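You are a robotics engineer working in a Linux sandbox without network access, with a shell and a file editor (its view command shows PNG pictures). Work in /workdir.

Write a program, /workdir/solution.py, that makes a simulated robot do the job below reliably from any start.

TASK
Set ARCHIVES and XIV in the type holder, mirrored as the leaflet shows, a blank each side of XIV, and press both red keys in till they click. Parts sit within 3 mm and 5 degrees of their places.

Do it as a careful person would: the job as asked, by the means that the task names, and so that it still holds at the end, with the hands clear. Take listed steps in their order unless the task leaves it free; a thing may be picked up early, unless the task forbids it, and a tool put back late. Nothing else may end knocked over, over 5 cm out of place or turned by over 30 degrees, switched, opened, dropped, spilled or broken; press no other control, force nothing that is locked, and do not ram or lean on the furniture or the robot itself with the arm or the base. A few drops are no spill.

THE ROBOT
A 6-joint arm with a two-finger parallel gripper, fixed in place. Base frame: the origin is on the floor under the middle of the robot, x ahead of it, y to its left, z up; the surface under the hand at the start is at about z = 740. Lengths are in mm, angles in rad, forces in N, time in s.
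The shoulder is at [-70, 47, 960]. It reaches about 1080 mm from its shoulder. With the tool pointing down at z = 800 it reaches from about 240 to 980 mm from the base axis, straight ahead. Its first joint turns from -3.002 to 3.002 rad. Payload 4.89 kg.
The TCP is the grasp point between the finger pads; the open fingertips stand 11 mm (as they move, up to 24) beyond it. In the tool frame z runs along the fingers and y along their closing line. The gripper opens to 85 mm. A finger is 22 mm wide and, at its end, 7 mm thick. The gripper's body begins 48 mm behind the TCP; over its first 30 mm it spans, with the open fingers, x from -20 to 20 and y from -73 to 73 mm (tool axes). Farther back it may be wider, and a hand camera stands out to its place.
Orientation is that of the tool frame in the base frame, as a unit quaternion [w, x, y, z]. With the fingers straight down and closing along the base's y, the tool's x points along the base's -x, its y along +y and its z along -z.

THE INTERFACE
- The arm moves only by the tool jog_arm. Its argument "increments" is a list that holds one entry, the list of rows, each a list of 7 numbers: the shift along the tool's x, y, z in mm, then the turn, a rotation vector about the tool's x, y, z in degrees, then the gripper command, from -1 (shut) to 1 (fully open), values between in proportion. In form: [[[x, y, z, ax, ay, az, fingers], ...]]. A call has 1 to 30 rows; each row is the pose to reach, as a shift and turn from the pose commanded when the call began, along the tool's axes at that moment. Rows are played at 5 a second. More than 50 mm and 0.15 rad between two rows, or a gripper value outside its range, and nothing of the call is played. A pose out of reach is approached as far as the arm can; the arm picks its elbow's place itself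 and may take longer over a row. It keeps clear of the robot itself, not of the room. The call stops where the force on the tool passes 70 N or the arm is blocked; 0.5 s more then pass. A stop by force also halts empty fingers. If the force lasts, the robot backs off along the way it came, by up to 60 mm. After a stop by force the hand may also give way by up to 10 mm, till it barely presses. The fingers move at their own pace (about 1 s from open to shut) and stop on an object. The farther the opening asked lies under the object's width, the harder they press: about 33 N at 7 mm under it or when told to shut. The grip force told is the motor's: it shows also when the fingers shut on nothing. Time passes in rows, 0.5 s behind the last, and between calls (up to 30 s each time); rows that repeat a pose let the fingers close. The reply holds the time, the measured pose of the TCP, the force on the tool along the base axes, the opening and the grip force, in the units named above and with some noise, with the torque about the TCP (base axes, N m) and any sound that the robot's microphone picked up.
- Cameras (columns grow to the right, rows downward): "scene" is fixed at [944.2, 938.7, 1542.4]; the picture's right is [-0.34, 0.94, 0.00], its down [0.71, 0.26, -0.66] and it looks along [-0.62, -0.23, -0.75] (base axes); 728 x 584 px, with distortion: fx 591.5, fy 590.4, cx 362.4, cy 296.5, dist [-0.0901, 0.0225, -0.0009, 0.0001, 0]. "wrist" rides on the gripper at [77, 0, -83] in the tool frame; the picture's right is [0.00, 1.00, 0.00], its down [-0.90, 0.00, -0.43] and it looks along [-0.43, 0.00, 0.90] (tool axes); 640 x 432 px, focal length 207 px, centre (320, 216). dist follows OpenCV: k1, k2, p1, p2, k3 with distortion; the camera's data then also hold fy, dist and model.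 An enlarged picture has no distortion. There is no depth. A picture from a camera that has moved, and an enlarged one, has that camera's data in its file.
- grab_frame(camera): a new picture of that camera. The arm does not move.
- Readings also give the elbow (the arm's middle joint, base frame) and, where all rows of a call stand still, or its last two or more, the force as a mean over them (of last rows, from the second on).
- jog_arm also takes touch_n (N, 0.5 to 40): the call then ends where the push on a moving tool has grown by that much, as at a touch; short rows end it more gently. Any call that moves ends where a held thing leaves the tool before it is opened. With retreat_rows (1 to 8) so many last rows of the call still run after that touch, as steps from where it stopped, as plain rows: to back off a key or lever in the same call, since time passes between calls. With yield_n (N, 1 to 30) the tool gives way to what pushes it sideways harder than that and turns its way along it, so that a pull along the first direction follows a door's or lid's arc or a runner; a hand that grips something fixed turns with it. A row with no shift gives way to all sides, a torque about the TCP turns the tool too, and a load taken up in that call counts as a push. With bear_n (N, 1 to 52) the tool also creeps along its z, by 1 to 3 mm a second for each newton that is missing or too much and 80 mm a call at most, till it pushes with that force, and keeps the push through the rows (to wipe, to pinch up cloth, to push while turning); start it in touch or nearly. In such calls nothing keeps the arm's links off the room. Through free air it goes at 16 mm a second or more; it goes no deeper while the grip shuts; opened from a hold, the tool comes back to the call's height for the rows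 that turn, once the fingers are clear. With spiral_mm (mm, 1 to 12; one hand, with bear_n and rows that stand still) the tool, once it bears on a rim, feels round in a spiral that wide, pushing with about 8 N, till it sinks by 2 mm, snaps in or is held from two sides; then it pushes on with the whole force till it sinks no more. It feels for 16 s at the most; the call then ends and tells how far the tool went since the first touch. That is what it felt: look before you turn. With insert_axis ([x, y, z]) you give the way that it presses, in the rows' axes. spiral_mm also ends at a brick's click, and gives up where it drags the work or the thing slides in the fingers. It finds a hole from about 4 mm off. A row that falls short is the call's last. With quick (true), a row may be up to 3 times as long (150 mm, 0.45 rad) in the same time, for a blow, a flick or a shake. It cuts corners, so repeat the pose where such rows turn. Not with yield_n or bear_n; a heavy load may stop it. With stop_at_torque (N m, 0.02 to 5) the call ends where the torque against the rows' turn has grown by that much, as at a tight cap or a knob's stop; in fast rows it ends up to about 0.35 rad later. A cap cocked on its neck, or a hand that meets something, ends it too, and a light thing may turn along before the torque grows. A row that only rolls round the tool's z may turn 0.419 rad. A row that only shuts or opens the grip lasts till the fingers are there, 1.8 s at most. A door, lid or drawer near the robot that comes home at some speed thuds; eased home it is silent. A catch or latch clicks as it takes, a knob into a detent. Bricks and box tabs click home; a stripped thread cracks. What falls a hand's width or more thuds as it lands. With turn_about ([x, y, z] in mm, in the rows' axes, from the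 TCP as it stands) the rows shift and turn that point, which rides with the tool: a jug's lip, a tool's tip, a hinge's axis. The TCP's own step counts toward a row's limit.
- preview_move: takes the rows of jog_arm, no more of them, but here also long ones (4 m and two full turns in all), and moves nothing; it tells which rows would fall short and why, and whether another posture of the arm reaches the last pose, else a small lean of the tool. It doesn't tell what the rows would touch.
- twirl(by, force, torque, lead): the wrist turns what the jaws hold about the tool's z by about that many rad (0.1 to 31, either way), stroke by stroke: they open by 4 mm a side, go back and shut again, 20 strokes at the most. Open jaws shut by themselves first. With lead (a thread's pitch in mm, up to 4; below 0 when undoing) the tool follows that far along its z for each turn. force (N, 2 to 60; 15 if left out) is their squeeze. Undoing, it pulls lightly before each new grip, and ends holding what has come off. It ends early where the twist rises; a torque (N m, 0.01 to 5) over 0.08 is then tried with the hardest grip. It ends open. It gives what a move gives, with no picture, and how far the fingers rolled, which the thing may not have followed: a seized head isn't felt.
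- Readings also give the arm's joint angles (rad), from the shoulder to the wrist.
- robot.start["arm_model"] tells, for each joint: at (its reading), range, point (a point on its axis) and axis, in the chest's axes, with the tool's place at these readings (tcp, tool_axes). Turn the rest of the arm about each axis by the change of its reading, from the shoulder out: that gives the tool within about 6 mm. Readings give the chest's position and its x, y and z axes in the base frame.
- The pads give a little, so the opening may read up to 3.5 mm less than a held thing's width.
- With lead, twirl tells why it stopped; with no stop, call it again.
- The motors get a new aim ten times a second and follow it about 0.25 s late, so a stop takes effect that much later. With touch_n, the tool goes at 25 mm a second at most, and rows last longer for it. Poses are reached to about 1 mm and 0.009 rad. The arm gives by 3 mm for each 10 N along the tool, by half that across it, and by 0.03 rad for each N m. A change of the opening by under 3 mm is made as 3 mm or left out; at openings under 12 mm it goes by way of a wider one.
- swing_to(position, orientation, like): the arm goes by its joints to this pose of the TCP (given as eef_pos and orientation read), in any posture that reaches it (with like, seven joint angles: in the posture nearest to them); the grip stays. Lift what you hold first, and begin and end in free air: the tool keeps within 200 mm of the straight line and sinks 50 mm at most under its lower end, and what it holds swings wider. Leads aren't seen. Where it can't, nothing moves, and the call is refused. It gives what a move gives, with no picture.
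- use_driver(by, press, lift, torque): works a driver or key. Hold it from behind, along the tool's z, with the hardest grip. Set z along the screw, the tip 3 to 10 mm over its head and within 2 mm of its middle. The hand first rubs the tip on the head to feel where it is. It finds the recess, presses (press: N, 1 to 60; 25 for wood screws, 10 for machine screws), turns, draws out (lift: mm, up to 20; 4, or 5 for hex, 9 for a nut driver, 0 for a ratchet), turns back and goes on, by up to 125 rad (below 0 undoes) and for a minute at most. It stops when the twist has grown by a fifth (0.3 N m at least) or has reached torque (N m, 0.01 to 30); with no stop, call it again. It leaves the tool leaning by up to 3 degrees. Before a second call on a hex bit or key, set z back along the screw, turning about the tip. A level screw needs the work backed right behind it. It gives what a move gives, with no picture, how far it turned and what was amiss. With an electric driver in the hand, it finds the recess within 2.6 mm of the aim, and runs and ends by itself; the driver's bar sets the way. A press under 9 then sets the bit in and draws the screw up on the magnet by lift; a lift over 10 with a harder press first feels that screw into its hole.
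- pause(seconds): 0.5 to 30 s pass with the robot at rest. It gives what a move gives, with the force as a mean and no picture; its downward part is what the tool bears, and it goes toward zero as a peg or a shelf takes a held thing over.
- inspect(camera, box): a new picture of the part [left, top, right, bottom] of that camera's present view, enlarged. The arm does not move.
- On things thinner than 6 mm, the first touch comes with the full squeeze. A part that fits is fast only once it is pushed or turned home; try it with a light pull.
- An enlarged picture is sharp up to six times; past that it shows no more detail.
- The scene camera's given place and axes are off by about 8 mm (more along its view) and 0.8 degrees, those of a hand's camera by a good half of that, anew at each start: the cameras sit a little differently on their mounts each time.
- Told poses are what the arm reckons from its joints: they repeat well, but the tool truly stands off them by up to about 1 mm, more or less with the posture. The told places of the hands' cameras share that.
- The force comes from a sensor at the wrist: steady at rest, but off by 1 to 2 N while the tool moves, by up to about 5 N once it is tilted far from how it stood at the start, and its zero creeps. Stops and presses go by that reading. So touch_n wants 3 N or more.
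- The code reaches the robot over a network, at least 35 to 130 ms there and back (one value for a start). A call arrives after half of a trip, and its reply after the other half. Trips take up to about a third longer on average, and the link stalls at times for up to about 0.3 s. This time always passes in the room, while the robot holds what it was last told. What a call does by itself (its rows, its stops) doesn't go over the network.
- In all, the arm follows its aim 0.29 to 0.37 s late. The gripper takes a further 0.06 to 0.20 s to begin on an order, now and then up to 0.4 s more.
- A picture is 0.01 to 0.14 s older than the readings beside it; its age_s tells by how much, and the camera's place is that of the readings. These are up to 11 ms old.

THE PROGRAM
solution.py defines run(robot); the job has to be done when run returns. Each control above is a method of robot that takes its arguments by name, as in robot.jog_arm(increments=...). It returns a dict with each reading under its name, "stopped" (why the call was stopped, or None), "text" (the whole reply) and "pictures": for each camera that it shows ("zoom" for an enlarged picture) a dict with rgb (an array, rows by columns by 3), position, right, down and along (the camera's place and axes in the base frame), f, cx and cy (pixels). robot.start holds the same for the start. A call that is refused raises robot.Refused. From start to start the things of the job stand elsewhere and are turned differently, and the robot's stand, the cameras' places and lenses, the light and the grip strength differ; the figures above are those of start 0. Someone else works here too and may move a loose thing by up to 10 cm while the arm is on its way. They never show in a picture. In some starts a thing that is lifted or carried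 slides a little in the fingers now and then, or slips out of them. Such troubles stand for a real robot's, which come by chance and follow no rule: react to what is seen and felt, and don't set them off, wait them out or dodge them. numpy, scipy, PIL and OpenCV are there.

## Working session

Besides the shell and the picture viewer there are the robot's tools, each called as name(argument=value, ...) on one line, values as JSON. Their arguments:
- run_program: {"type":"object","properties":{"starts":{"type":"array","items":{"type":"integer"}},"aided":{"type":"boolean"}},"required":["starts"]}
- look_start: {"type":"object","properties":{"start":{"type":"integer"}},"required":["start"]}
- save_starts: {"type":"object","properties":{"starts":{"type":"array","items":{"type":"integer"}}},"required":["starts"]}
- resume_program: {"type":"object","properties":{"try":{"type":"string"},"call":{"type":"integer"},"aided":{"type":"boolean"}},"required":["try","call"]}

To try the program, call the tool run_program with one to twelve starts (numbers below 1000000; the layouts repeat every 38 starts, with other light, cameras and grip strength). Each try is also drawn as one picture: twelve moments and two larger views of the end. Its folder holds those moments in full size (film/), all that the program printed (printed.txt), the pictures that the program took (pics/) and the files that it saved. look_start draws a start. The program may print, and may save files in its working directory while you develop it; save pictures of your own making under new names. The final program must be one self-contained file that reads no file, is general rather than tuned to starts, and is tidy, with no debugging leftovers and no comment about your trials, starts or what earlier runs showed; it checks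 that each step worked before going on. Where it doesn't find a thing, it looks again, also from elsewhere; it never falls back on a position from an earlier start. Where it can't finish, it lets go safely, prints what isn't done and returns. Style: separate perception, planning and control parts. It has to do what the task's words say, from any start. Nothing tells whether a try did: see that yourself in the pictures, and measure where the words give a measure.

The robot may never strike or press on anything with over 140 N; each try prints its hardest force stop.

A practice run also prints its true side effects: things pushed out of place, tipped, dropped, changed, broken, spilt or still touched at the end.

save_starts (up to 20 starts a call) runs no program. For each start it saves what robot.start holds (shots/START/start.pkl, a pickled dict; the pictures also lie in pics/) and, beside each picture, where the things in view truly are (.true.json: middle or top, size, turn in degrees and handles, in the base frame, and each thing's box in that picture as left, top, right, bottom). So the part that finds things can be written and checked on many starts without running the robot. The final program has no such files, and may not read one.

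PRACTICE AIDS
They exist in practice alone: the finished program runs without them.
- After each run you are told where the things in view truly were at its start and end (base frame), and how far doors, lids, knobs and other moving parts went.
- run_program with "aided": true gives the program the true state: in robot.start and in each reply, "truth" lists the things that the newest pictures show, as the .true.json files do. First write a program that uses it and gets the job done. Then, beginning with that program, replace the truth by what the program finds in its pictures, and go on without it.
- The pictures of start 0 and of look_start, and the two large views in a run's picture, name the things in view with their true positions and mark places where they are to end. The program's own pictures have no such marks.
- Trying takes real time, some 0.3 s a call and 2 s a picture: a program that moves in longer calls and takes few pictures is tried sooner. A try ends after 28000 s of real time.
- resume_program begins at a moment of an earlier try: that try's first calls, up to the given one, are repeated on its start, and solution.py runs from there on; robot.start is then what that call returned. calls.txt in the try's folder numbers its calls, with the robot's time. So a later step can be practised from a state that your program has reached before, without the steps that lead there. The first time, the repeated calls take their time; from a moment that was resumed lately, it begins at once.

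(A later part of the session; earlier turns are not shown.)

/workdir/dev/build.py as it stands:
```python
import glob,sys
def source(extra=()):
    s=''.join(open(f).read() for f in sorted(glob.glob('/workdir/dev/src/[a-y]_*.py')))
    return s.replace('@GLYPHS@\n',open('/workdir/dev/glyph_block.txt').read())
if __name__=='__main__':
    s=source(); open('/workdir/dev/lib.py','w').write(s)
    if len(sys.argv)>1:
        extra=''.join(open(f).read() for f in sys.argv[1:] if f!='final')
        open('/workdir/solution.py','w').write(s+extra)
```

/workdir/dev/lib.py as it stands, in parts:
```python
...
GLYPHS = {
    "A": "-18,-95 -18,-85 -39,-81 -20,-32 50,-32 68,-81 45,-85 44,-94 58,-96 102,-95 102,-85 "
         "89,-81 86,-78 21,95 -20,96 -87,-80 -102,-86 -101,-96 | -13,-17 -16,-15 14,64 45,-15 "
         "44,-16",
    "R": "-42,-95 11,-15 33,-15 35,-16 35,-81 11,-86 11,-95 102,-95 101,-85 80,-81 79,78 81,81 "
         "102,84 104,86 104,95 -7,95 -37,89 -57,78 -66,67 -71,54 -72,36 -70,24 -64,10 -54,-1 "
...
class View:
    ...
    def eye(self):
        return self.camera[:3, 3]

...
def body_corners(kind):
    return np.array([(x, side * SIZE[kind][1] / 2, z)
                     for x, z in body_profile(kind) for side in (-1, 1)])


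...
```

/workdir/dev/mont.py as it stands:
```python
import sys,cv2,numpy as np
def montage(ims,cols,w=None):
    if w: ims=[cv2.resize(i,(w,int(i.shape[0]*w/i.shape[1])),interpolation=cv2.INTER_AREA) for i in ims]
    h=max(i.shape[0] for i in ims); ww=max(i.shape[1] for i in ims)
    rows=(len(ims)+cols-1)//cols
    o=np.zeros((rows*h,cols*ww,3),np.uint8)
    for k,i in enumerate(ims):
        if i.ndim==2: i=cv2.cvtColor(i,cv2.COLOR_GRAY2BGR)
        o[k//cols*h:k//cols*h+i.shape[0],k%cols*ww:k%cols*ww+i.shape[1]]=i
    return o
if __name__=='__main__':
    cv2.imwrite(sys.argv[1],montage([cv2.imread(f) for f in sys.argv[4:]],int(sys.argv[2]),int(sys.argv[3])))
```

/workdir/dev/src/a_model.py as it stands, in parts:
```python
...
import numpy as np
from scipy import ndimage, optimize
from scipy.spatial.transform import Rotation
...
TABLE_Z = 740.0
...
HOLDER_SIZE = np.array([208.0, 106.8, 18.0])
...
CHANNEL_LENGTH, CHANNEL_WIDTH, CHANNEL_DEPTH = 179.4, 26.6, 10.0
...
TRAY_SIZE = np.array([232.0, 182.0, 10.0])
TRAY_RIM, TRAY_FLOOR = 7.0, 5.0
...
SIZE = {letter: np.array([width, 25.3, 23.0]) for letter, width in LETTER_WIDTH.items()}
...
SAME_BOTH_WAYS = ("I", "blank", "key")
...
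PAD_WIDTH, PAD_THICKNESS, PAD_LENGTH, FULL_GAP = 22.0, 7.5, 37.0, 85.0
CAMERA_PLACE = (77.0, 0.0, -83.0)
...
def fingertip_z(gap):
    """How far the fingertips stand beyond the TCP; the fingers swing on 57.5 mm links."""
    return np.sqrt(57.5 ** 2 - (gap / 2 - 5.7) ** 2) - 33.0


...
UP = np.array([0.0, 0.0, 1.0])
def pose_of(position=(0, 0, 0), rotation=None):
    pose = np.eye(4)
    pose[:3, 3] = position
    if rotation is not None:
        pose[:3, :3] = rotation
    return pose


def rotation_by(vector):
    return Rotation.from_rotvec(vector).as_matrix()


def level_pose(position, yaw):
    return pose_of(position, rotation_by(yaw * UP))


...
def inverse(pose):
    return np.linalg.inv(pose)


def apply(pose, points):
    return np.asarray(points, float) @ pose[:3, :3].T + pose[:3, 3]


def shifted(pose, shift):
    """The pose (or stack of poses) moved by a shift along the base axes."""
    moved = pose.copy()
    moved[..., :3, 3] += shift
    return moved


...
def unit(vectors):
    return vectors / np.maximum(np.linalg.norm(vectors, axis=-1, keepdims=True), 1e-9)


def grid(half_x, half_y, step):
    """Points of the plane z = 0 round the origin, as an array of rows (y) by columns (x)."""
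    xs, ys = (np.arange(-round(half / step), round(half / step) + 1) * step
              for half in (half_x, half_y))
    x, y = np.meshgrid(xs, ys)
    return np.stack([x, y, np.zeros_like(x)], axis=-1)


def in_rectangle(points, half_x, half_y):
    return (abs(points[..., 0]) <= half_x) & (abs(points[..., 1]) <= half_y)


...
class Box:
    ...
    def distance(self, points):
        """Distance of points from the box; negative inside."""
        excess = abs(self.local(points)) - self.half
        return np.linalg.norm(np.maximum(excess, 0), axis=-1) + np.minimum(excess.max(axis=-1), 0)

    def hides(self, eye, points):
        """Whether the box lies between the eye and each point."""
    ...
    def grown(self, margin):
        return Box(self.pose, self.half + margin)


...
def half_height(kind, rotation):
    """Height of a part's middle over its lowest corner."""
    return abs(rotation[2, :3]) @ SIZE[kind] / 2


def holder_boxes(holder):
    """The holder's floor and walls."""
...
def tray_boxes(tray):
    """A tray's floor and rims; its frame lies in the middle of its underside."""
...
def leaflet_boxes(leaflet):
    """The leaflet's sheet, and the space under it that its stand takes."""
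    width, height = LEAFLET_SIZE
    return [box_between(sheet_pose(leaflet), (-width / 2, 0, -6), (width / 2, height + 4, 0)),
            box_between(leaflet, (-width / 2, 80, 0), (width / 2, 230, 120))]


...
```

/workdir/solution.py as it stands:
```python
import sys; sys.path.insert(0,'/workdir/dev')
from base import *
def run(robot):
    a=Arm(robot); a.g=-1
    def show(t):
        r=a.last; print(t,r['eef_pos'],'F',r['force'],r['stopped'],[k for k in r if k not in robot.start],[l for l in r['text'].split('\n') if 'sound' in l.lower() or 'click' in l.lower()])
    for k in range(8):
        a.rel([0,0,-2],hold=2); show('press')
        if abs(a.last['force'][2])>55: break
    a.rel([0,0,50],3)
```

View /workdir/dev/m.png

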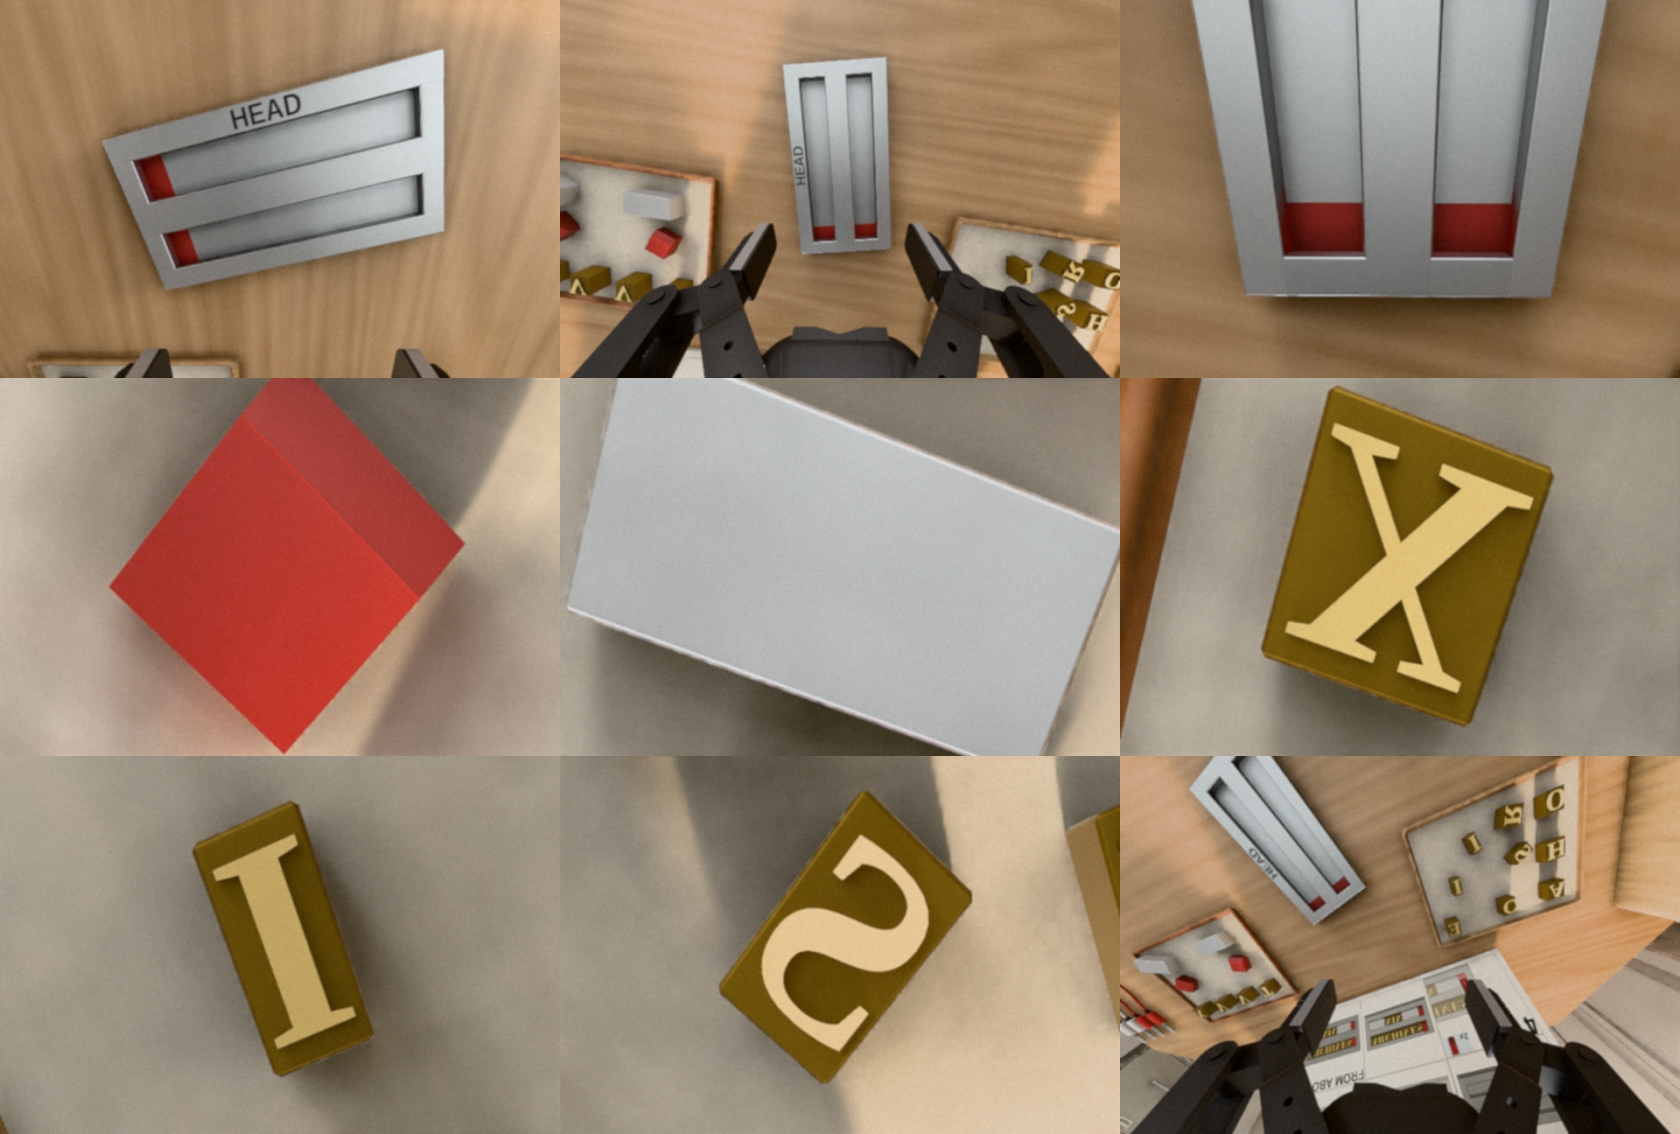

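```bash
cd /workdir; python3 -c "
import pickle,cv2,sys
sys.path.insert(0,'dev')
from mont import montage
ims=[pickle.load(open(f'shots/{s}/start.pkl','rb'))['pictures']['scene']['rgb'][...,::-1] for s in (12,16,23,24,1,9)]
cv2.imwrite('dev/m.png',montage(ims,3,600))
"; python3 dev/build.py; python3 dev/t_scene.py
```

```text
0 [11. 12.] 1 leaf ([440.0, 497.0], -177, 0.83) trays [(667, 641, 0), (147, 637, 0)] hamp [] 1.3 3.2 0.4
1 [  6. -11.] -1 leaf ([264.0, 469.0], 178, 0.62) trays [(609, 628, 0), (93, 616, 0)] hamp [(837, 600, 73, 73)] 1.1 3.1 0.4
2 [-25.   3.] 2 leaf ([573.0, 190.0], 133, 0.79) trays [(852, 156, 135), (464, 528, 135)] hamp [(974, -29, 87, 71)] 1.1 3.1 0.4
3 [-6.  6.] -1 leaf ([225.0, 598.0], 177, 0.82) trays [(26, 732, 0), (546, 736, 0)] hamp [(832, 710, 83, 83)] 1.1 3.3 0.4
4 [-7. 11.] 0 leaf ([346.0, 578.0], 180, 0.83) trays [(88, 735, 0), (600, 743, 12)] hamp [(770, 1203, 49, 47), (854, 703, 97, 71)] 1.1 3.2 0.4
5 [-35.  -7.] -3 leaf ([426.0, 456.0], -176, 0.77) trays [(76, 615, 0), (616, 615, 0)] hamp [(870, 581, 111, 103)] 1.1 3.2 0.5
6 [-19.  17.] 0 leaf ([379.0, 553.0], 176, 0.85) trays [(62, 687, 0), (582, 699, 0)] hamp [(844, 673, 111, 79)] 1.1 3.1 0.4
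7 [7. 6.] -2 leaf ([356.0, 483.0], 179, 0.79) trays [(662, 637, 0), (146, 637, 0)] hamp [] 1.1 3.1 0.4
8 [-20.  23.] 1 leaf ([403.0, 615.0], 174, 0.85) trays [(22, 752, 0), (538, 748, 0)] hamp [(820, 712, 109, 83)] 1.1 3.0 0.4
9 [13. -3.] 3 leaf ([629.0, 164.0], 135, 0.62) trays [(476, 483, 135), (860, 111, 138)] hamp [(1026, -100, 122, 99)] 1.0 3.2 0.5
10 [-3.  2.] 2 leaf ([374.0, 543.0], 175, 0.82) trays [(644, 681, 0), (128, 681, 0)] hamp [] 1.1 3.0 0.4
12 [-9. -2.] -1 leaf None trays [(496, 455, 135), (860, 87, 135), (556, 95, 138)] hamp [] 1.1 3.4 0.4
13 [2. 3.] 0 leaf ([430.0, 476.0], 176, 0.79) trays [(80, 623, 3), (612, 631, 0)] hamp [] 1.2 3.2 0.4
14 [-15.  10.] 0 leaf ([417.0, 483.0], -176, 0.75) trays [(75, 630, 0), (595, 634, 0), (679, 1138, 0)] hamp [(705, 1128, 55, 59), (625, 1112, 75, 59), (885, 604, 107, 87)] 1.1 2.9 0.4
15 [ -4. -13.] 1 leaf ([365.0, 507.0], -174, 0.82) trays [(82, 661, 0), (606, 665, 0), (698, 1201, 90)] hamp [(668, 1163, 75, 55), (890, 647, 99, 85)] 1.0 3.2 0.4
16 [-1. 24.] 1 leaf None trays [(503, 466, 135), (875, 110, 135), (435, 218, 144)] hamp [(1267, 386, 49, 53), (1035, -89, 106, 93)] 1.1 3.0 0.4
17 [-3. -7.] -2 leaf ([395.0, 533.0], 175, 0.73) trays [(87, 674, 0), (603, 670, 0)] hamp [(875, 636, 115, 77)] 1.0 3.0 0.4
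18 [15. 11.] 2 leaf ([284.0, 505.0], -173, 0.78) trays [(568, 649, 0), (60, 641, 0)] hamp [(774, 647, 83, 63)] 1.1 3.2 0.4
20 [-5. -3.] -1 leaf ([646.0, 133.0], 134, 0.82) trays [(531, 495, 135), (899, 119, 138)] hamp [(1053, -58, 91, 87)] 1.1 3.2 0.5
21 [ 6. -3.] 1 leaf ([590.0, 176.0], 135, 0.82) trays [(918, 53, 135), (546, 413, 135)] hamp [(1046, -128, 67, 65)] 1.1 3.2 0.4
22 [-25.  13.] 0 leaf ([631.0, 239.0], 140, 0.81) trays [(927, 165, 135), (539, 545, 135)] hamp [(1079, -16, 91, 113)] 1.1 3.1 0.4
23 [ 11. -20.] 1 leaf None trays [(848, 39, 135), (528, 15, 132)] hamp [] 1.0 3.3 0.4
24 [ 13. -18.] 1 leaf None trays [(429, 447, 135), (817, 55, 135), (353, 171, 45)] hamp [(1175, 419, 49, 55), (983, -202, 118, 86)] 1.1 3.0 0.4
```

View /workdir/dev/m.png

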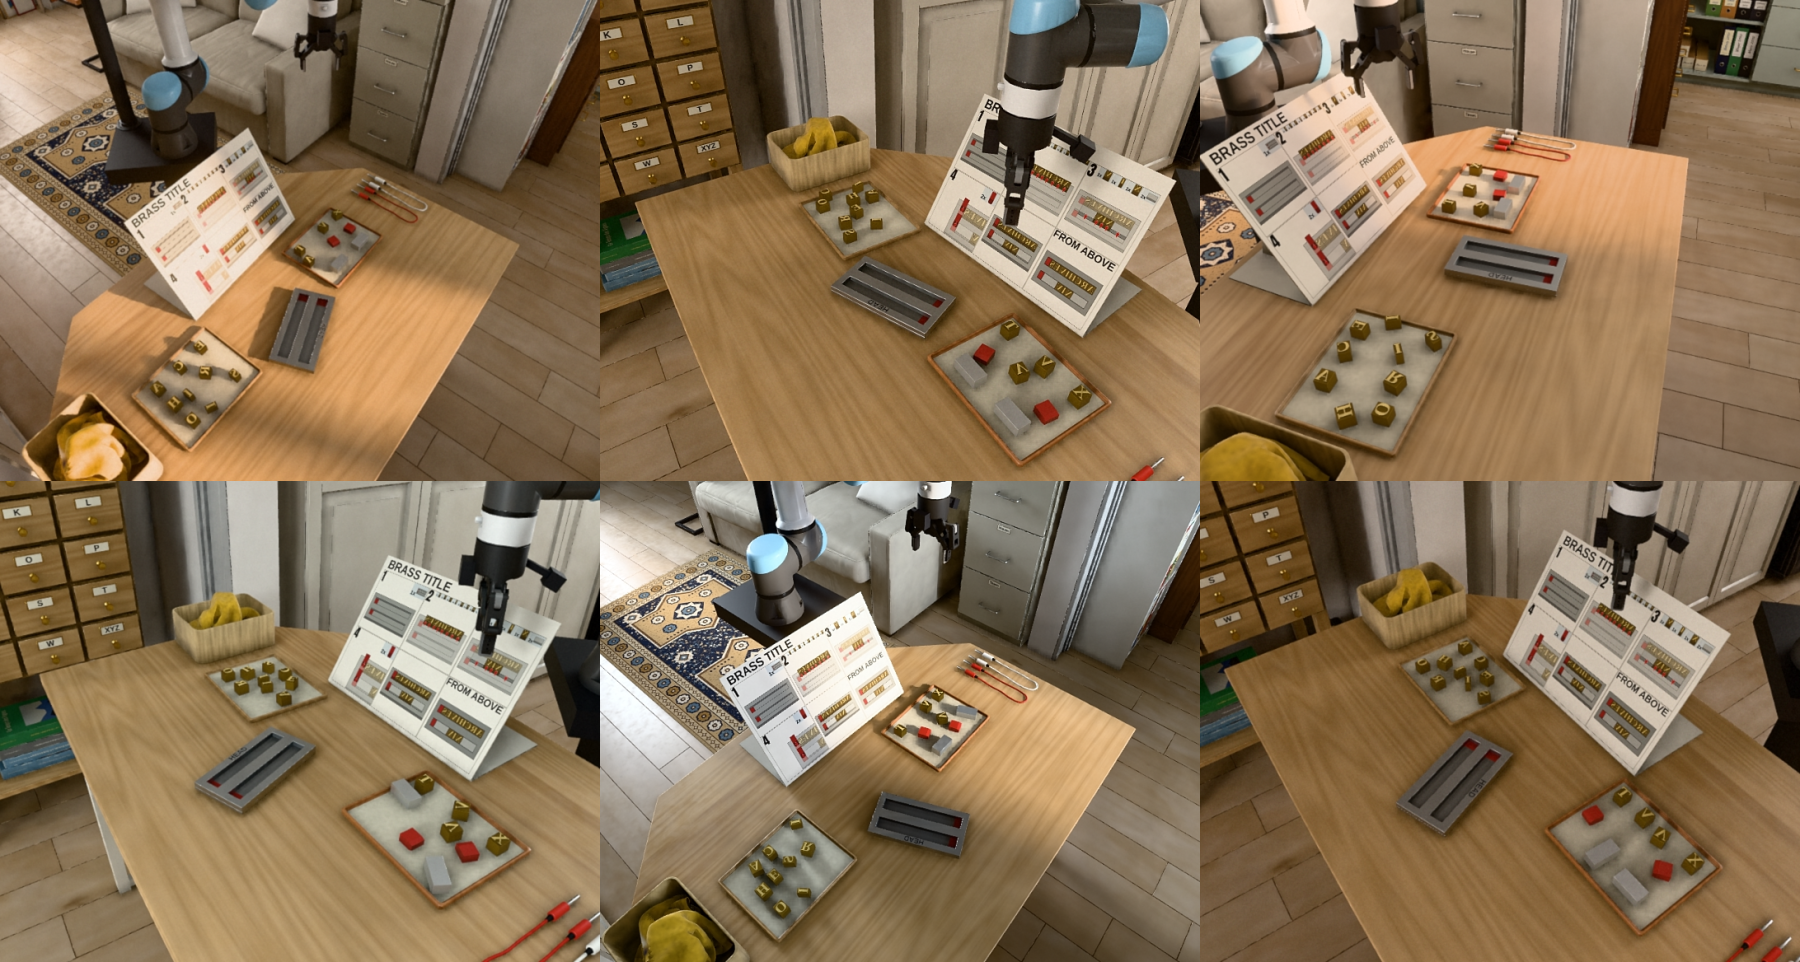

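```bash
cd /workdir; python3 -c "
import pickle,os,json,numpy as np
np.set_printoptions(suppress=True,precision=4)
for s in (0,2,5,12,16):
    d=pickle.load(open(f'shots/{s}/start.pkl','rb'))
    m=d['arm_model']
    if s==0: print(d.keys()); print(m)
    print(s,d['chest position'],d['chest axes'],d['eef_pos'],d['joint angles'],d['pictures']['wrist']['f'],[j['point'] for j in m['joints']][:2] if 'joints' in m else '')
L=pickle.load(open('runs/007_start0/log.pkl','rb'))
for i in (6,7,11): print({k:v for k,v in L[i]['pic'].items() if k!='rgb'}, L[i]['read']['orientation'], L[i]['read']['eef_pos'])
print(L[0]['read']['text'])
for s in (1,4,16,18):
    for t in json.load(open(f'shots/{s}/pics/000_scene.true.json'))['things']:
        if not any(k in t['name'] for k in ('letter','blank','key','holder')): print(s,t)
"

```

```text
dict_keys(['stopped', 'text', 'time_s', 'eef_pos', 'orientation', 'force', 'wrist_torque', 'finger_gap', 'grasp_force', 'joint angles', 'elbow', 'chest position', 'chest axes', 'pictures', 'arm_model'])
{'at': [1.22208, 0.0384, 0.0, 1.82561, 1.86541, 1.56957, 1.22243], 'range': [[-2.96706, 2.96706], [-1.65806, 1.95477], [0.0, 0.0], [0.03491, 2.86234], [-1.15192, 4.76475], [-2.96706, 2.96706], [-3.05433, 3.05433]], 'point': [[60.0, 0.0, 0.0], [-69.7, 47.1, 0.0], [-69.7, 47.1, 0.0], [59.0, 17.7, 424.7], [187.2, 370.4, 311.4], [67.8, 413.8, 311.4], [101.9, 507.9, 211.5]], 'axis': [[0.0, 0.0, 1.0], [-0.9398, 0.3416, 0.0], [0.0, 0.0, 0.0], [-0.9398, 0.3416, 0.0], [0.9398, -0.3416, 0.0], [-0.3416, -0.9398, -0.0013], [-0.0007, 0.0017, -1.0]], 'slides': [False, False, False, False, False, False, False], 'tcp': [101.8, 508.2, 69.5], 'tool_axes': [[-1.0, 0.0003, 0.0007], [0.0003, 1.0, 0.0017], [-0.0007, 0.0017, -1.0]]}
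0 [0.1, 0.1, 960.1] [[1.0, -0.0004, 0.0], [0.0004, 1.0, 0.0], [0.0, 0.0, 1.0]] [102.0, 508.0, 1029.6] [1.222, 0.038, 0.0, 1.826, 1.866, 1.569, 1.222] 206.8 
2 [0.1, 0.1, 960.1] [[1.0, 0.0, 0.0], [0.0, 1.0, 0.0], [0.0, 0.0, 1.0]] [226.7, 593.8, 1060.9] [1.079, 0.276, 0.0, 1.466, 1.742, 1.571, 1.079] 206.8 
5 [0.1, -0.2, 959.9] [[1.0, -0.0004, 0.0], [0.0004, 1.0, 0.0], [0.0, 0.0, 1.0]] [-56.1, 435.5, 1075.1] [1.531, -0.133, 0.0, 1.869, 1.737, 1.571, 1.531] 206.8 
12 [0.1, 0.1, 960.1] [[1.0, 0.0, 0.0], [0.0, 1.0, 0.0], [0.0, 0.0, 1.0]] [132.5, 463.2, 1081.5] [1.127, -0.089, 0.0, 1.812, 1.723, 1.574, 1.129] 206.8 
16 [0.0, 0.1, 960.1] [[1.0, 0.0, 0.0], [0.0, 1.0, 0.0], [0.0, 0.0, 1.0]] [555.6, 325.3, 994.5] [0.353, 0.258, 0.0, 1.662, 1.922, 1.571, 0.353] 206.8 
{'position': array([392.8, 767.7, 960.1]), 'right': array([ 0.9871,  0.1603, -0.0033]), 'down': array([ 0.1591, -0.9768,  0.1434]), 'along': array([ 0.0198, -0.142 , -0.9897]), 'f': 344.9, 'cx': 319.2, 'cy': 263.5, 'age_s': 0.032} [-0.115, 0.642, 0.752, 0.096] [399.3, 718.7, 857.8]
{'position': array([392.8, 767.7, 960.1]), 'right': array([ 0.987 ,  0.1608, -0.0031]), 'down': array([ 0.1596, -0.9767,  0.1435]), 'along': array([ 0.0201, -0.1421, -0.9896]), 'f': 206.8, 'cx': 320.0, 'cy': 216.0, 'age_s': 0.03} [-0.115, 0.642, 0.752, 0.096] [399.3, 718.7, 857.8]
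{'position': array([196.2, 638.7, 910.8]), 'right': array([ 0.9457,  0.325 , -0.0083]), 'down': array([ 0.2965, -0.8518,  0.4318]), 'along': array([ 0.1332, -0.4109, -0.9019]), 'f': 1488.8, 'cx': 312.8, 'cy': 928.8, 'age_s': 0.026} [-0.002, 0.582, 0.813, -0.004] [219.8, 564.8, 827.9]
time_s: 4.3
eef_pos: [441.9, 766.2, 888.1]
orientation: [-0.001, 0.001, 1.0, 0.001]
force: [-0.4, 0.6, -0.2]
wrist_torque: [-0.07, -0.06, 0.0]
finger_gap: 85.3
grasp_force: 0.1
joint angles: [0.951, 1.0, 0.0, 0.723, 1.723, 1.569, 0.951]
elbow: [261.9, 294.9, 1189.1]
joints allow a turn about the tool's z of: [2.094, -4.014]
chest position: [0.1, 0.1, 960.1]
chest axes: [[1.0, -0.0001, 0.0], [0.0001, 1.0, 0.0], [0.0, 0.0, 1.0]]
```

```bash
cd /workdir; cat > dev/src/e_arm.py <<'EOF'


# =================================================================================================
# Planning: the bench, the arm and the room between them
# =================================================================================================

class Trouble(Exception):
    """A step did not work out."""


@dataclass
class Bench:
    """What is known to stand on the table."""
    holder: np.ndarray = None
    leaflet: np.ndarray = None
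    trays: list = field(default_factory=list)
    clutter: list = field(default_factory=list)
    parts: list = field(default_factory=list)

    def floor_at(self, point):
        """The height at which a loose part rests here."""
        if in_rectangle(apply(inverse(self.holder), point), *HOLDER_SIZE[:2] / 2):
            return TABLE_Z + HOLDER_SIZE[2]
        for tray in self.trays:
            if in_rectangle(apply(inverse(tray), point), *TRAY_SIZE[:2] / 2):
                return TABLE_Z + TRAY_FLOOR
        return TABLE_Z

    def tall_boxes(self):
        return self.clutter + ([] if self.leaflet is None else leaflet_boxes(self.leaflet))

    def part_boxes(self, without=None):
        return [part.box() for part in self.parts if part is not without]

    def obstacles(self, without=None):
        boxes = [box.grown(10) for box in self.tall_boxes()] + self.part_boxes(without)
        return boxes + holder_boxes(self.holder) + sum(map(tray_boxes, self.trays), [])


def clearance(centres, radii, boxes, floor=TABLE_Z, enough=15.0):
    """The least room, up to `enough`, that each row of spheres has from the floor and the boxes."""
    least = np.minimum((centres[..., 2] - radii - floor).min(axis=-1), enough)
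    low = centres.min(axis=0) - (radii + enough)[:, None]
    high = centres.max(axis=0) + (radii + enough)[:, None]
    for box in boxes:
        extent = abs(box.pose[:3, :3]) @ box.half
        near = ((box.pose[:3, 3] + extent > low) & (box.pose[:3, 3] - extent < high)).all(axis=1)
        if near.any():
            least = np.minimum(least, (box.distance(centres[:, near]) - radii[near]).min(axis=-1))
    return least


def finger_spheres(narrow, wide):
    """Spheres (x, y, z, radius) in the tool frame round fingers that move between two gaps."""
    tip, edge, outer = fingertip_z(narrow), PAD_WIDTH / 2, wide / 2 + PAD_THICKNESS
    outline = ([(x, tip) for x in np.linspace(-edge, edge, 5)]
               + [(x, tip - back) for x in (-edge, edge) for back in (4, 8, 12, 16, 21)])
    one = [(x, y, z, 1.0) for x, z in outline for y in np.linspace(narrow / 2, outer, 3)]
    for x in (-1, 1):
        one += [(5 * x, outer, tip - 22, 8), (5 * x, outer + 3, tip - 34, 11),
                (8 * x, outer + 10, tip - 50, 16)]
    return np.concatenate([one, np.multiply(one, (1, -1, 1, 1))])


# The gripper's links and body, its plug and the camera on its bracket.
HAND_SPHERES = np.array([(0, 42, -50, 25), (0, -42, -50, 25), (0, 48, -68, 28), (0, -48, -68, 28),
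                         (0, 0, -68, 26), (0, 0, -105, 43), (0, 0, -145, 45), (-48, 0, -110, 26),
                         (55, 0, -112, 20), (84, 0, -97, 30)], float)


def placed(poses, spheres):
    """Centres and radii of spheres that ride with each of some poses."""
    return spheres[..., :3] @ poses[:, :3, :3].swapaxes(1, 2) + poses[:, None, :3, 3], spheres[..., 3]


def dot(one, other):
    return (one * other).sum(axis=-1)


class Kinematics:
    """The arm with its elbow up. Joints: base, shoulder, elbow, wrist pitch, yaw and roll."""
    UPPER_ARM, FOREARM, SIDESTEP, WRIST, HAND = 425.0, 392.0, 134.0, 100.0, 242.0
    LOW = np.array([-2.9, -1.5, 0.35, -1.0, 0.45, -2.93])
    HIGH = np.array([2.9, 1.85, 2.6, 4.6, 2.7, 2.93])

    def __init__(self, base):
        self.base = np.array(base, float)

    @staticmethod
    def _plane(turn):
        """The level axes along and across the plane in which the arm bends."""
        cos, sin = np.cos(turn), np.sin(turn)
        return np.stack([cos, sin, 0 * cos], axis=-1), np.stack([-sin, cos, 0 * cos], axis=-1)

    def joints(self, tools):
        """Joint angles for a stack of tool poses, and whether they lie well inside the ranges."""
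        x, z = tools[:, :3, 0], tools[:, :3, 2]
        centre = tools[:, :3, 3] - self.HAND * z - self.base
        radius = np.maximum(np.hypot(centre[:, 0], centre[:, 1]), self.SIDESTEP)
        turn = np.arctan2(centre[:, 1], centre[:, 0]) - np.arcsin(self.SIDESTEP / radius)
        out, side = self._plane(turn)
        link = unit(np.cross(z, side))
        wrist = centre - self.WRIST * link
        far, high = dot(wrist, out), wrist[:, 2]
        cos = np.clip((far ** 2 + high ** 2 - self.UPPER_ARM ** 2 - self.FOREARM ** 2)
                      / (2 * self.UPPER_ARM * self.FOREARM), -1, 1)
        elbow = np.arccos(cos)
        shoulder = np.arctan2(far, high) - np.arctan2(self.FOREARM * np.sin(elbow),
                                                      self.UPPER_ARM + self.FOREARM * cos)
        joints = np.stack([turn, shoulder, elbow,
                           shoulder + elbow + np.arctan2(link[:, 2], dot(link, out)),
                           np.arccos(np.clip(dot(z, side), -1, 1)),
                           np.arctan2(-dot(x, np.cross(z, link)), -dot(x, link))], axis=-1)
        return joints, ((joints > self.LOW) & (joints < self.HIGH)).all(axis=-1)

    def _chain(self, joints):
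        out, side = self._plane(joints[:, 0])
        _, shoulder, bend, pitch, yaw, roll = joints.T[..., None]
        elbow = self.base + self.UPPER_ARM * (np.sin(shoulder) * out + np.cos(shoulder) * UP)
        wrist = elbow + self.FOREARM * (np.sin(shoulder + bend) * out + np.cos(shoulder + bend) * UP)
        link = np.cos(pitch - shoulder - bend) * out + np.sin(pitch - shoulder - bend) * UP
        z = np.cos(yaw) * side + np.sin(yaw) * np.cross(side, link)
        x = -np.cos(roll) * link - np.sin(roll) * np.cross(z, link)
        return side, elbow, wrist, wrist + self.SIDESTEP * side + self.WRIST * link, link, x, z

    def tools(self, joints):
        """Tool poses for a stack of joint angles."""
        *_, centre, _, x, z = self._chain(joints)
        tools = np.tile(np.eye(4), (len(joints), 1, 1))
        tools[:, :3] = np.stack([x, np.cross(z, x), z, centre + self.HAND * z], axis=-1)
        return tools

    def spheres(self, joints):
        """Centres and radii of spheres round the arm's links, for a stack of joint angles."""
        side, elbow, wrist, centre, link, _, z = self._chain(joints)
        links = [((self.base + elbow) / 2 + 138 * side, elbow + 138 * side, 52, 7),
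                 (elbow + 150 * side, elbow, 60, 5), (elbow + 7 * side, wrist + 7 * side, 41, 12),
                 (wrist - 12 * side, wrist + self.SIDESTEP * side, 44, 6),
                 (centre - 75 * link, centre + 10 * link, 44, 4),
                 (centre - 20 * z, centre + 70 * z, 44, 4)]
        centres = [start + share * (end - start) for start, end, _, count in links
                   for share in np.linspace(0, 1, count)]
        return np.stack(centres, axis=1), np.repeat(*np.array([row[2:] for row in links]).T)

    def room(self, joints, boxes):
        """The clearance of the arm and the hand's body."""
        return np.minimum(clearance(*self.spheres(joints), boxes),
                          clearance(*placed(self.tools(joints), HAND_SPHERES), boxes))


# =================================================================================================
# Planning: ways and looks
# =================================================================================================

ROW_SHIFT, ROW_TURN = 42.0, 0.13
CRUISE_FLOOR = TABLE_Z + 44.0


def plan_way(arm, start, tool, boxes, riders):
    """Tool poses, a row apart, from some joint angles to a pose; `riders` are spheres on the tool.

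    The joints move evenly, in an arc as high as is needed, and the hand rolls early or late.
    """
    end = arm.joints(tool[None])[0][0]
    share = np.linspace(0, 1, 81)
    arc = np.sin(np.pi * share) ** 0.6
    best_room, best = -np.inf, None
    for lift, roll in itertools.product((0, .03, .06, .1, .16, .24, .35), (1, 0.4, 2.5)):
        joints = start + np.outer(share, end - start) + np.outer(arc, [0, -lift, 0, -lift, 0, 0])
        joints[:, 5] = start[5] + (end[5] - start[5]) * (1 - (1 - share) ** (1 / roll) if roll < 1
                                                         else share ** roll)
        room = np.minimum(arm.room(joints, boxes),
                          clearance(*placed(arm.tools(joints), riders), boxes, CRUISE_FLOOR))
        spare = (room - np.minimum(np.interp(share, (0, 1), room[[0, -1]]) - 2, 5)).min()
        if spare > best_room:
            best_room, best = spare, joints
        if spare >= 0:
            break
    if best_room < -6:
        raise Trouble("there is no free way for the arm")
    tools = arm.tools(best)
    turns = Rotation.from_matrix(tools[:-1, :3, :3].swapaxes(1, 2) @ tools[1:, :3, :3]).magnitude()
    shifts = np.linalg.norm(np.diff(tools[:, :3, 3], axis=0), axis=1)
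    rows = np.r_[0, np.cumsum(np.maximum(shifts / ROW_SHIFT, turns / ROW_TURN) + 1e-6)]
    marks = np.linspace(0, rows[-1], int(np.ceil(rows[-1])) + 1)[1:]
    return arm.tools(np.column_stack([np.interp(marks, rows, joint) for joint in best.T]))


def tilted(azimuth, tilt):
    """The rotation that tips the vertical towards a compass direction."""
    return rotation_by(tilt * np.array([-np.sin(azimuth), np.cos(azimuth), 0]))


def plan_look(arm, start, bench, target, distance, slant=np.eye(3), heading=None):
    """The tool pose from which the hand's camera best sees a point, clear of the fingers.

    The camera is wanted along the z axis of `slant`, and on the side `heading` of the hand.
    """
    past_fingers = rotation_by([np.pi, 0, 0]) @ rotation_by([0, np.radians(8), 0])
    leans = [(0, 0)] + list(itertools.product(np.radians(np.arange(0, 360, 45)),
                                              np.radians([10, 20, 30, 42])))
    tools, costs = [], []
    for (azimuth, tilt), yaw in itertools.product(leans, np.radians(np.arange(0, 360, 30))):
        sight = slant @ tilted(azimuth, tilt)
        rotation = sight @ rotation_by(yaw * UP) @ past_fingers
        tools.append(pose_of(target + distance * sight[:, 2] - rotation @ CAMERA_PLACE, rotation))
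        costs.append(8 * tilt + (0 if heading is None else -4 * np.cos(yaw - heading)))
    tools = np.array(tools)
    joints, usable = arm.joints(tools)
    boxes = bench.obstacles()
    usable &= arm.room(joints, boxes) > 8
    usable &= clearance(*placed(tools, finger_spheres(FULL_GAP, FULL_GAP)), boxes, CRUISE_FLOOR) > 4
    for box in bench.tall_boxes():
        usable &= ~box.hides(target, apply_each(tools, CAMERA_PLACE))
    if not usable.any():
        raise Trouble("the camera cannot be brought there")
    costs = np.where(usable, costs + 0.5 * abs(joints - start).max(axis=1), np.inf)
    return tools[costs.argmin()]


def apply_each(poses, point):
    return poses[:, :3, :3] @ point + poses[:, :3, 3]
EOF
cat > dev/src/f_grasp.py <<'EOF'


# =================================================================================================
# Planning: grasps and regrasps
# =================================================================================================

APPROACH_PLAY = 7.0
HOVER = 42.0
REGRASP_COST = 5.0
MOST_LEAN_CAMERA_UP, MOST_LEAN_CAMERA_DOWN, MOST_LEAN_TO_SET = np.radians([56, 36, 36])


@dataclass
class Grasps:
    """Tool poses in a part's frame, with the width gripped and a cost for a poor hold."""
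    tools: np.ndarray
    widths: np.ndarray
    costs: np.ndarray
    fingers: np.ndarray


@lru_cache(None)
def grasps_of(kind):
    """Grasps across each axis of a part, from all round, at the depths that its supports allow."""
    half, body = SIZE[kind] / 2, body_corners(kind)
    cells = np.stack(np.meshgrid(*[np.arange(0.5 - h, h) for h in half]), axis=-1).reshape(-1, 3)
    cells = cells[spatial.Delaunay(body).find_simplex(cells) >= 0]
    angles = np.radians(np.add.outer([0, 90, 180, 270], [0, 10, 20, 35, 45, 55, 70, 80]).ravel())
    rows = []
    for axis, angle in itertools.product(range(3), angles):
        y, width = np.eye(3)[axis], SIZE[kind][axis]
        if axis == 2 and kind in GLYPHS:
            continue
        z = rotation_by(angle * y) @ np.roll(y, 1)
        x = np.cross(y, z)
        face = cells[cells[:, axis] > half[axis] - 1.5]
        across, along = face @ x, face @ z
        stops = [(i, spare) for i in range(3) if abs(z[i]) > 0.5 for spare in (2.5, 7.0)]
        stops += [(2, CHANNEL_DEPTH + 1.6)] if z[2] < -0.5 else []
        for (i, spare), side in itertools.product(stops, np.arange(-10.5, 11, 1.5)):
            lean = x[i] * np.sign(z[i])
            depth = (half[i] - spare - side * lean - PAD_WIDTH / 2 * abs(lean)) / abs(z[i])
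            under = (abs(across - side) < PAD_WIDTH / 2) & (along < depth)
            under &= along > depth - PAD_LENGTH
            if under.sum() < 55 or along.min() < depth - PAD_LENGTH - 12:
                continue
            cost = 150 / under.sum() + (abs(across[under].mean()) + abs(side)) / 12
            position = side * x + (depth - fingertip_z(width)) * z
            rows += [(pose_of(position, np.column_stack([way * x, way * y, z])), width, cost)
                     for way in (-1, 1)]
    tools, widths, costs = map(np.array, zip(*rows))
    fingers = {width: finger_spheres(width, width + APPROACH_PLAY) for width in SIZE[kind]}
    return Grasps(tools, widths, costs, np.array([fingers[width] for width in widths]))


def backed_off(tools, distance=HOVER):
    return tools @ pose_of((0, 0, -distance))


def grasp_costs(arm, grasps, pose, boxes, wanted=True, setting=False):
    """The cost of each grasp with the part at a pose; infinite where the grasp is not possible."""
    tools = pose @ grasps.tools
    lean = np.arctan2(tools[:, 2, 0], -tools[:, 2, 2])
    index = np.flatnonzero(wanted & (abs(tools[:, 2, 1]) < 0.3) & (lean > -MOST_LEAN_CAMERA_DOWN)
                           & (lean < (MOST_LEAN_TO_SET if setting else MOST_LEAN_CAMERA_UP)))
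    joints, usable = arm.joints(tools[index])
    above, also = arm.joints(backed_off(tools[index]))
    usable &= also & arm.joints(shifted(tools[index], HOVER * UP))[1]
    index, joints, above = index[usable], joints[usable], above[usable]
    costs = np.full(len(tools), np.inf)
    if len(index):
        body = np.minimum(arm.room(joints, boxes), arm.room(above, boxes))
        centres, radii = placed(tools[index], grasps.fingers[index])
        fingers = clearance(centres, radii[0], boxes, enough=2.0)
        cost = ((6 if setting else 2) * lean[index] ** 2 + 3 * np.maximum(0.6 - joints[:, 2], 0)
                + (15 - body) / 10 + (2 - fingers) / 2)
        costs[index] = np.where((body > 0) & (fingers > 0), cost, np.inf)
    return costs


def resting_rotations():
    """The rotations with which a part lies on each of its faces, upright first."""
    return [rotation_by(np.multiply(turn, np.pi / 2))
            for turn in ((0, 0, 0), (0, 1, 0), (0, -1, 0), (1, 0, 0), (-1, 0, 0), (2, 0, 0))]


def resting_pose(kind, rotation, point, floor):
    return pose_of((*point[:2], floor + half_height(kind, rotation)), rotation)


def work_spots(arm, bench, part, count=7):
    """Roomy places among the trays and the holder where a part can be put down and taken anew."""
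    corners = np.concatenate([box.corners() for tray in bench.trays for box in tray_boxes(tray)]
                             + [box.corners() for box in holder_boxes(bench.holder)])
    cells = (grid(500, 500, 15) + (*bench.holder[:2, 3], TABLE_Z + 8)).reshape(-1, 3)
    cells = cells[spatial.Delaunay(corners[:, :2]).find_simplex(cells[:, :2]) >= 0]
    things = bench.tall_boxes() + bench.part_boxes(part) + holder_boxes(bench.holder)
    room = np.min([box.distance(cells) for box in things], axis=0)
    for rim in (box for tray in bench.trays for box in tray_boxes(tray)[1:]):
        room[rim.distance(cells) < SIZE[part.kind].max() / 2 + 16] = 0
    merit = np.minimum(room, 90) - 0.4 * np.maximum(np.hypot(*(cells - arm.base)[:, :2].T) - 780, 0)
    merit[room < SIZE[part.kind].max() / 2 + 20] = -np.inf
    spots = []
    while len(spots) < count and np.isfinite(merit.max()):
        spots.append(cells[merit.argmax()])
        merit[np.linalg.norm(cells - spots[-1], axis=1) < 60] = -np.inf
    return spots


@dataclass
class Transfer:
    """One pick and put: the tool in the part's frame, the width gripped, and where the part goes."""
    part: Part
    grasp: np.ndarray
    width: float
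    target: np.ndarray
    final: bool
    cost: float


def plan_transfer(arm, bench, part, place):
    """The first transfer of the cheapest way to bring a part to its place, or None.

    Where no one grasp suits both ends, the way leads over work spots, where the part is regrasped.
    """
    grasps, boxes = grasps_of(part.kind), bench.obstacles(without=part)
    here = grasp_costs(arm, grasps, part.pose, boxes) + grasps.costs
    turns = (0, np.pi) if part.kind in SAME_BOTH_WAYS else (0,)
    targets = [place @ level_pose((0, 0, 0), turn) for turn in turns]
    table = [grasp_costs(arm, grasps, target, boxes, setting=True) for target in targets]
    goals = len(targets)
    if np.isinf(here).all() or np.isinf(table).all():
        return None
    upright, *lying = resting_rotations()
    for faces, good_enough in (([], REGRASP_COST + 2), ([upright], np.inf), (lying, np.inf)):
        for spot in work_spots(arm, bench, part) if faces else ():
            for face, yaw in itertools.product(faces, np.radians(np.arange(0, 360, 30))):
                rotation = rotation_by(yaw * UP) @ face
                targets.append(resting_pose(part.kind, rotation, spot, bench.floor_at(spot)))
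                table.append(grasp_costs(arm, grasps, targets[-1], boxes))
        costs = np.array(table)
        to_go = np.r_[np.zeros(goals), np.full(len(targets) - goals, np.inf)]
        for _ in range(3):
            onward = (costs + to_go[:, None]).min(axis=0)
            to_go[goals:] = (costs[goals:] + grasps.costs + onward).min(axis=1) + REGRASP_COST
        total = here + costs + to_go[:, None]
        if total.min() < good_enough:
            target, grasp = np.unravel_index(total.argmin(), total.shape)
            return Transfer(part, grasps.tools[grasp], grasps.widths[grasp], targets[target],
                            target < goals, total.min())
    return None
EOF
sed -i 's/^from scipy import ndimage, optimize$/from scipy import ndimage, optimize, spatial/' dev/src/a_model.py
python3 dev/build.py; python3 - <<'EOF'
import sys,time; sys.path.insert(0,'/workdir/dev')
from lib import *
arm=Kinematics([60,0,960])
q=np.array([[1.222,0.038,1.826,1.866,1.569,1.222],[0.3,0.9,0.8,2.2,1.1,-2.0]])
T=arm.tools(q); print(T[0].round(3)); print(arm.joints(T))
for k in ('I','A','blank','key'):
    t=time.time(); g=grasps_of(k); print(k,len(g.tools),time.time()-t)
import json
T=json.load(open('/workdir/shots/18/pics/000_scene.true.json'))['things']
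for t in T: print(t)
EOF
```

```text
[[-1.000000e+00 -0.000000e+00 -1.000000e-03  1.017760e+02]
 [-0.000000e+00  1.000000e+00  2.000000e-03  5.082260e+02]
 [ 1.000000e-03  2.000000e-03 -1.000000e+00  1.029598e+03]
 [ 0.000000e+00  0.000000e+00  0.000000e+00  1.000000e+00]]
(array([[ 1.222,  0.038,  1.826,  1.866,  1.569,  1.222],
       [ 0.3  ,  0.9  ,  0.8  ,  2.2  ,  1.1  , -2.   ]]), array([ True,  True]))
I 4294 0.1019434928894043
A 5090 0.1169126033782959
blank 7192 0.16767597198486328
key 7096 0.1536557674407959
{'name': 'type holder', 'centre': [297.0, 774.0, 749.0], 'size': [208.0, 107.0, 18.0], 'yaw': -106.0, 'tilt': 0, 'foot_top_z': [740.0, 758.0], 'box': [330, 365, 462, 497]}
{'name': 'letter a type', 'centre': [646.0, 578.0, 757.0], 'size': [23.0, 25.0, 23.0], 'yaw': -110.0, 'tilt': 0, 'foot_top_z': [745.0, 768.0], 'box': [99, 461, 123, 488]}
{'name': 'letter r type', 'centre': [539.0, 676.0, 757.0], 'size': [24.0, 25.0, 23.0], 'yaw': 49.0, 'tilt': 0, 'foot_top_z': [745.0, 768.0], 'box': [204, 464, 226, 487]}
{'name': 'letter c type', 'centre': [555.0, 575.0, 757.0], 'size': [20.0, 25.0, 23.0], 'yaw': 180.0, 'tilt': 0, 'foot_top_z': [745.0, 768.0], 'box': [155, 424, 179, 451]}
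{'name': 'letter h type', 'centre': [620.0, 630.0, 757.0], 'size': [25.0, 25.0, 23.0], 'yaw': 180.0, 'tilt': 0, 'foot_top_z': [745.0, 768.0], 'box': [132, 472, 160, 503]}
{'name': 'letter i type', 'centre': [414.0, 659.0, 746.0], 'size': [12.0, 25.0, 23.0], 'yaw': -7.0, 'tilt': 90, 'foot_top_z': [740.0, 752.0], 'box': [270, 414, 291, 436]}
{'name': 'letter v type', 'centre': [34.0, 562.0, 757.0], 'size': [23.0, 25.0, 23.0], 'yaw': 137.0, 'tilt': 0, 'foot_top_z': [745.0, 768.0], 'box': [408, 269, 422, 287]}
{'name': 'letter e type', 'centre': [601.0, 588.0, 757.0], 'size': [20.0, 25.0, 23.0], 'yaw': 0.0, 'tilt': 0, 'foot_top_z': [745.0, 768.0], 'box': [131, 447, 156, 474]}
{'name': 'letter s type', 'centre': [490.0, 685.0, 757.0], 'size': [16.0, 25.0, 23.0], 'yaw': 180.0, 'tilt': 0, 'foot_top_z': [745.0, 768.0], 'box': [238, 447, 259, 473]}
{'name': 'blank spacer', 'centre': [97.0, 695.0, 755.0], 'size': [52.0, 25.0, 20.0], 'yaw': -148.0, 'tilt': 0, 'foot_top_z': [745.0, 764.0], 'box': [434, 316, 456, 347]}
{'name': 'letter x type', 'centre': [-43.0, 645.0, 757.0], 'size': [23.0, 25.0, 23.0], 'yaw': -18.0, 'tilt': 0, 'foot_top_z': [745.0, 768.0], 'box': [467, 271, 487, 291]}
{'name': 'letter i type', 'centre': [479.0, 590.0, 757.0], 'size': [12.0, 25.0, 23.0], 'yaw': -22.0, 'tilt': 0, 'foot_top_z': [745.0, 768.0], 'box': [210, 405, 223, 428]}
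{'name': 'letter v type', 'centre': [7.0, 610.0, 757.0], 'size': [23.0, 25.0, 23.0], 'yaw': -141.0, 'tilt': 0, 'foot_top_z': [745.0, 768.0], 'box': [436, 274, 452, 293]}
{'name': 'blank spacer', 'centre': [22.0, 692.0, 755.0], 'size': [52.0, 25.0, 20.0], 'yaw': 132.0, 'tilt': 0, 'foot_top_z': [745.0, 764.0], 'box': [457, 301, 489, 320]}
{'name': 'red locking key', 'centre': [70.0, 630.0, 759.0], 'size': [15.0, 25.0, 28.0], 'yaw': 180.0, 'tilt': 0, 'foot_top_z': [745.0, 773.0], 'box': [420, 292, 437, 314]}
{'name': 'red locking key', 'centre': [119.0, 614.0, 753.0], 'size': [15.0, 25.0, 28.0], 'yaw': -79.0, 'tilt': 90, 'foot_top_z': [745.0, 760.0], 'box': [390, 306, 412, 325]}
```

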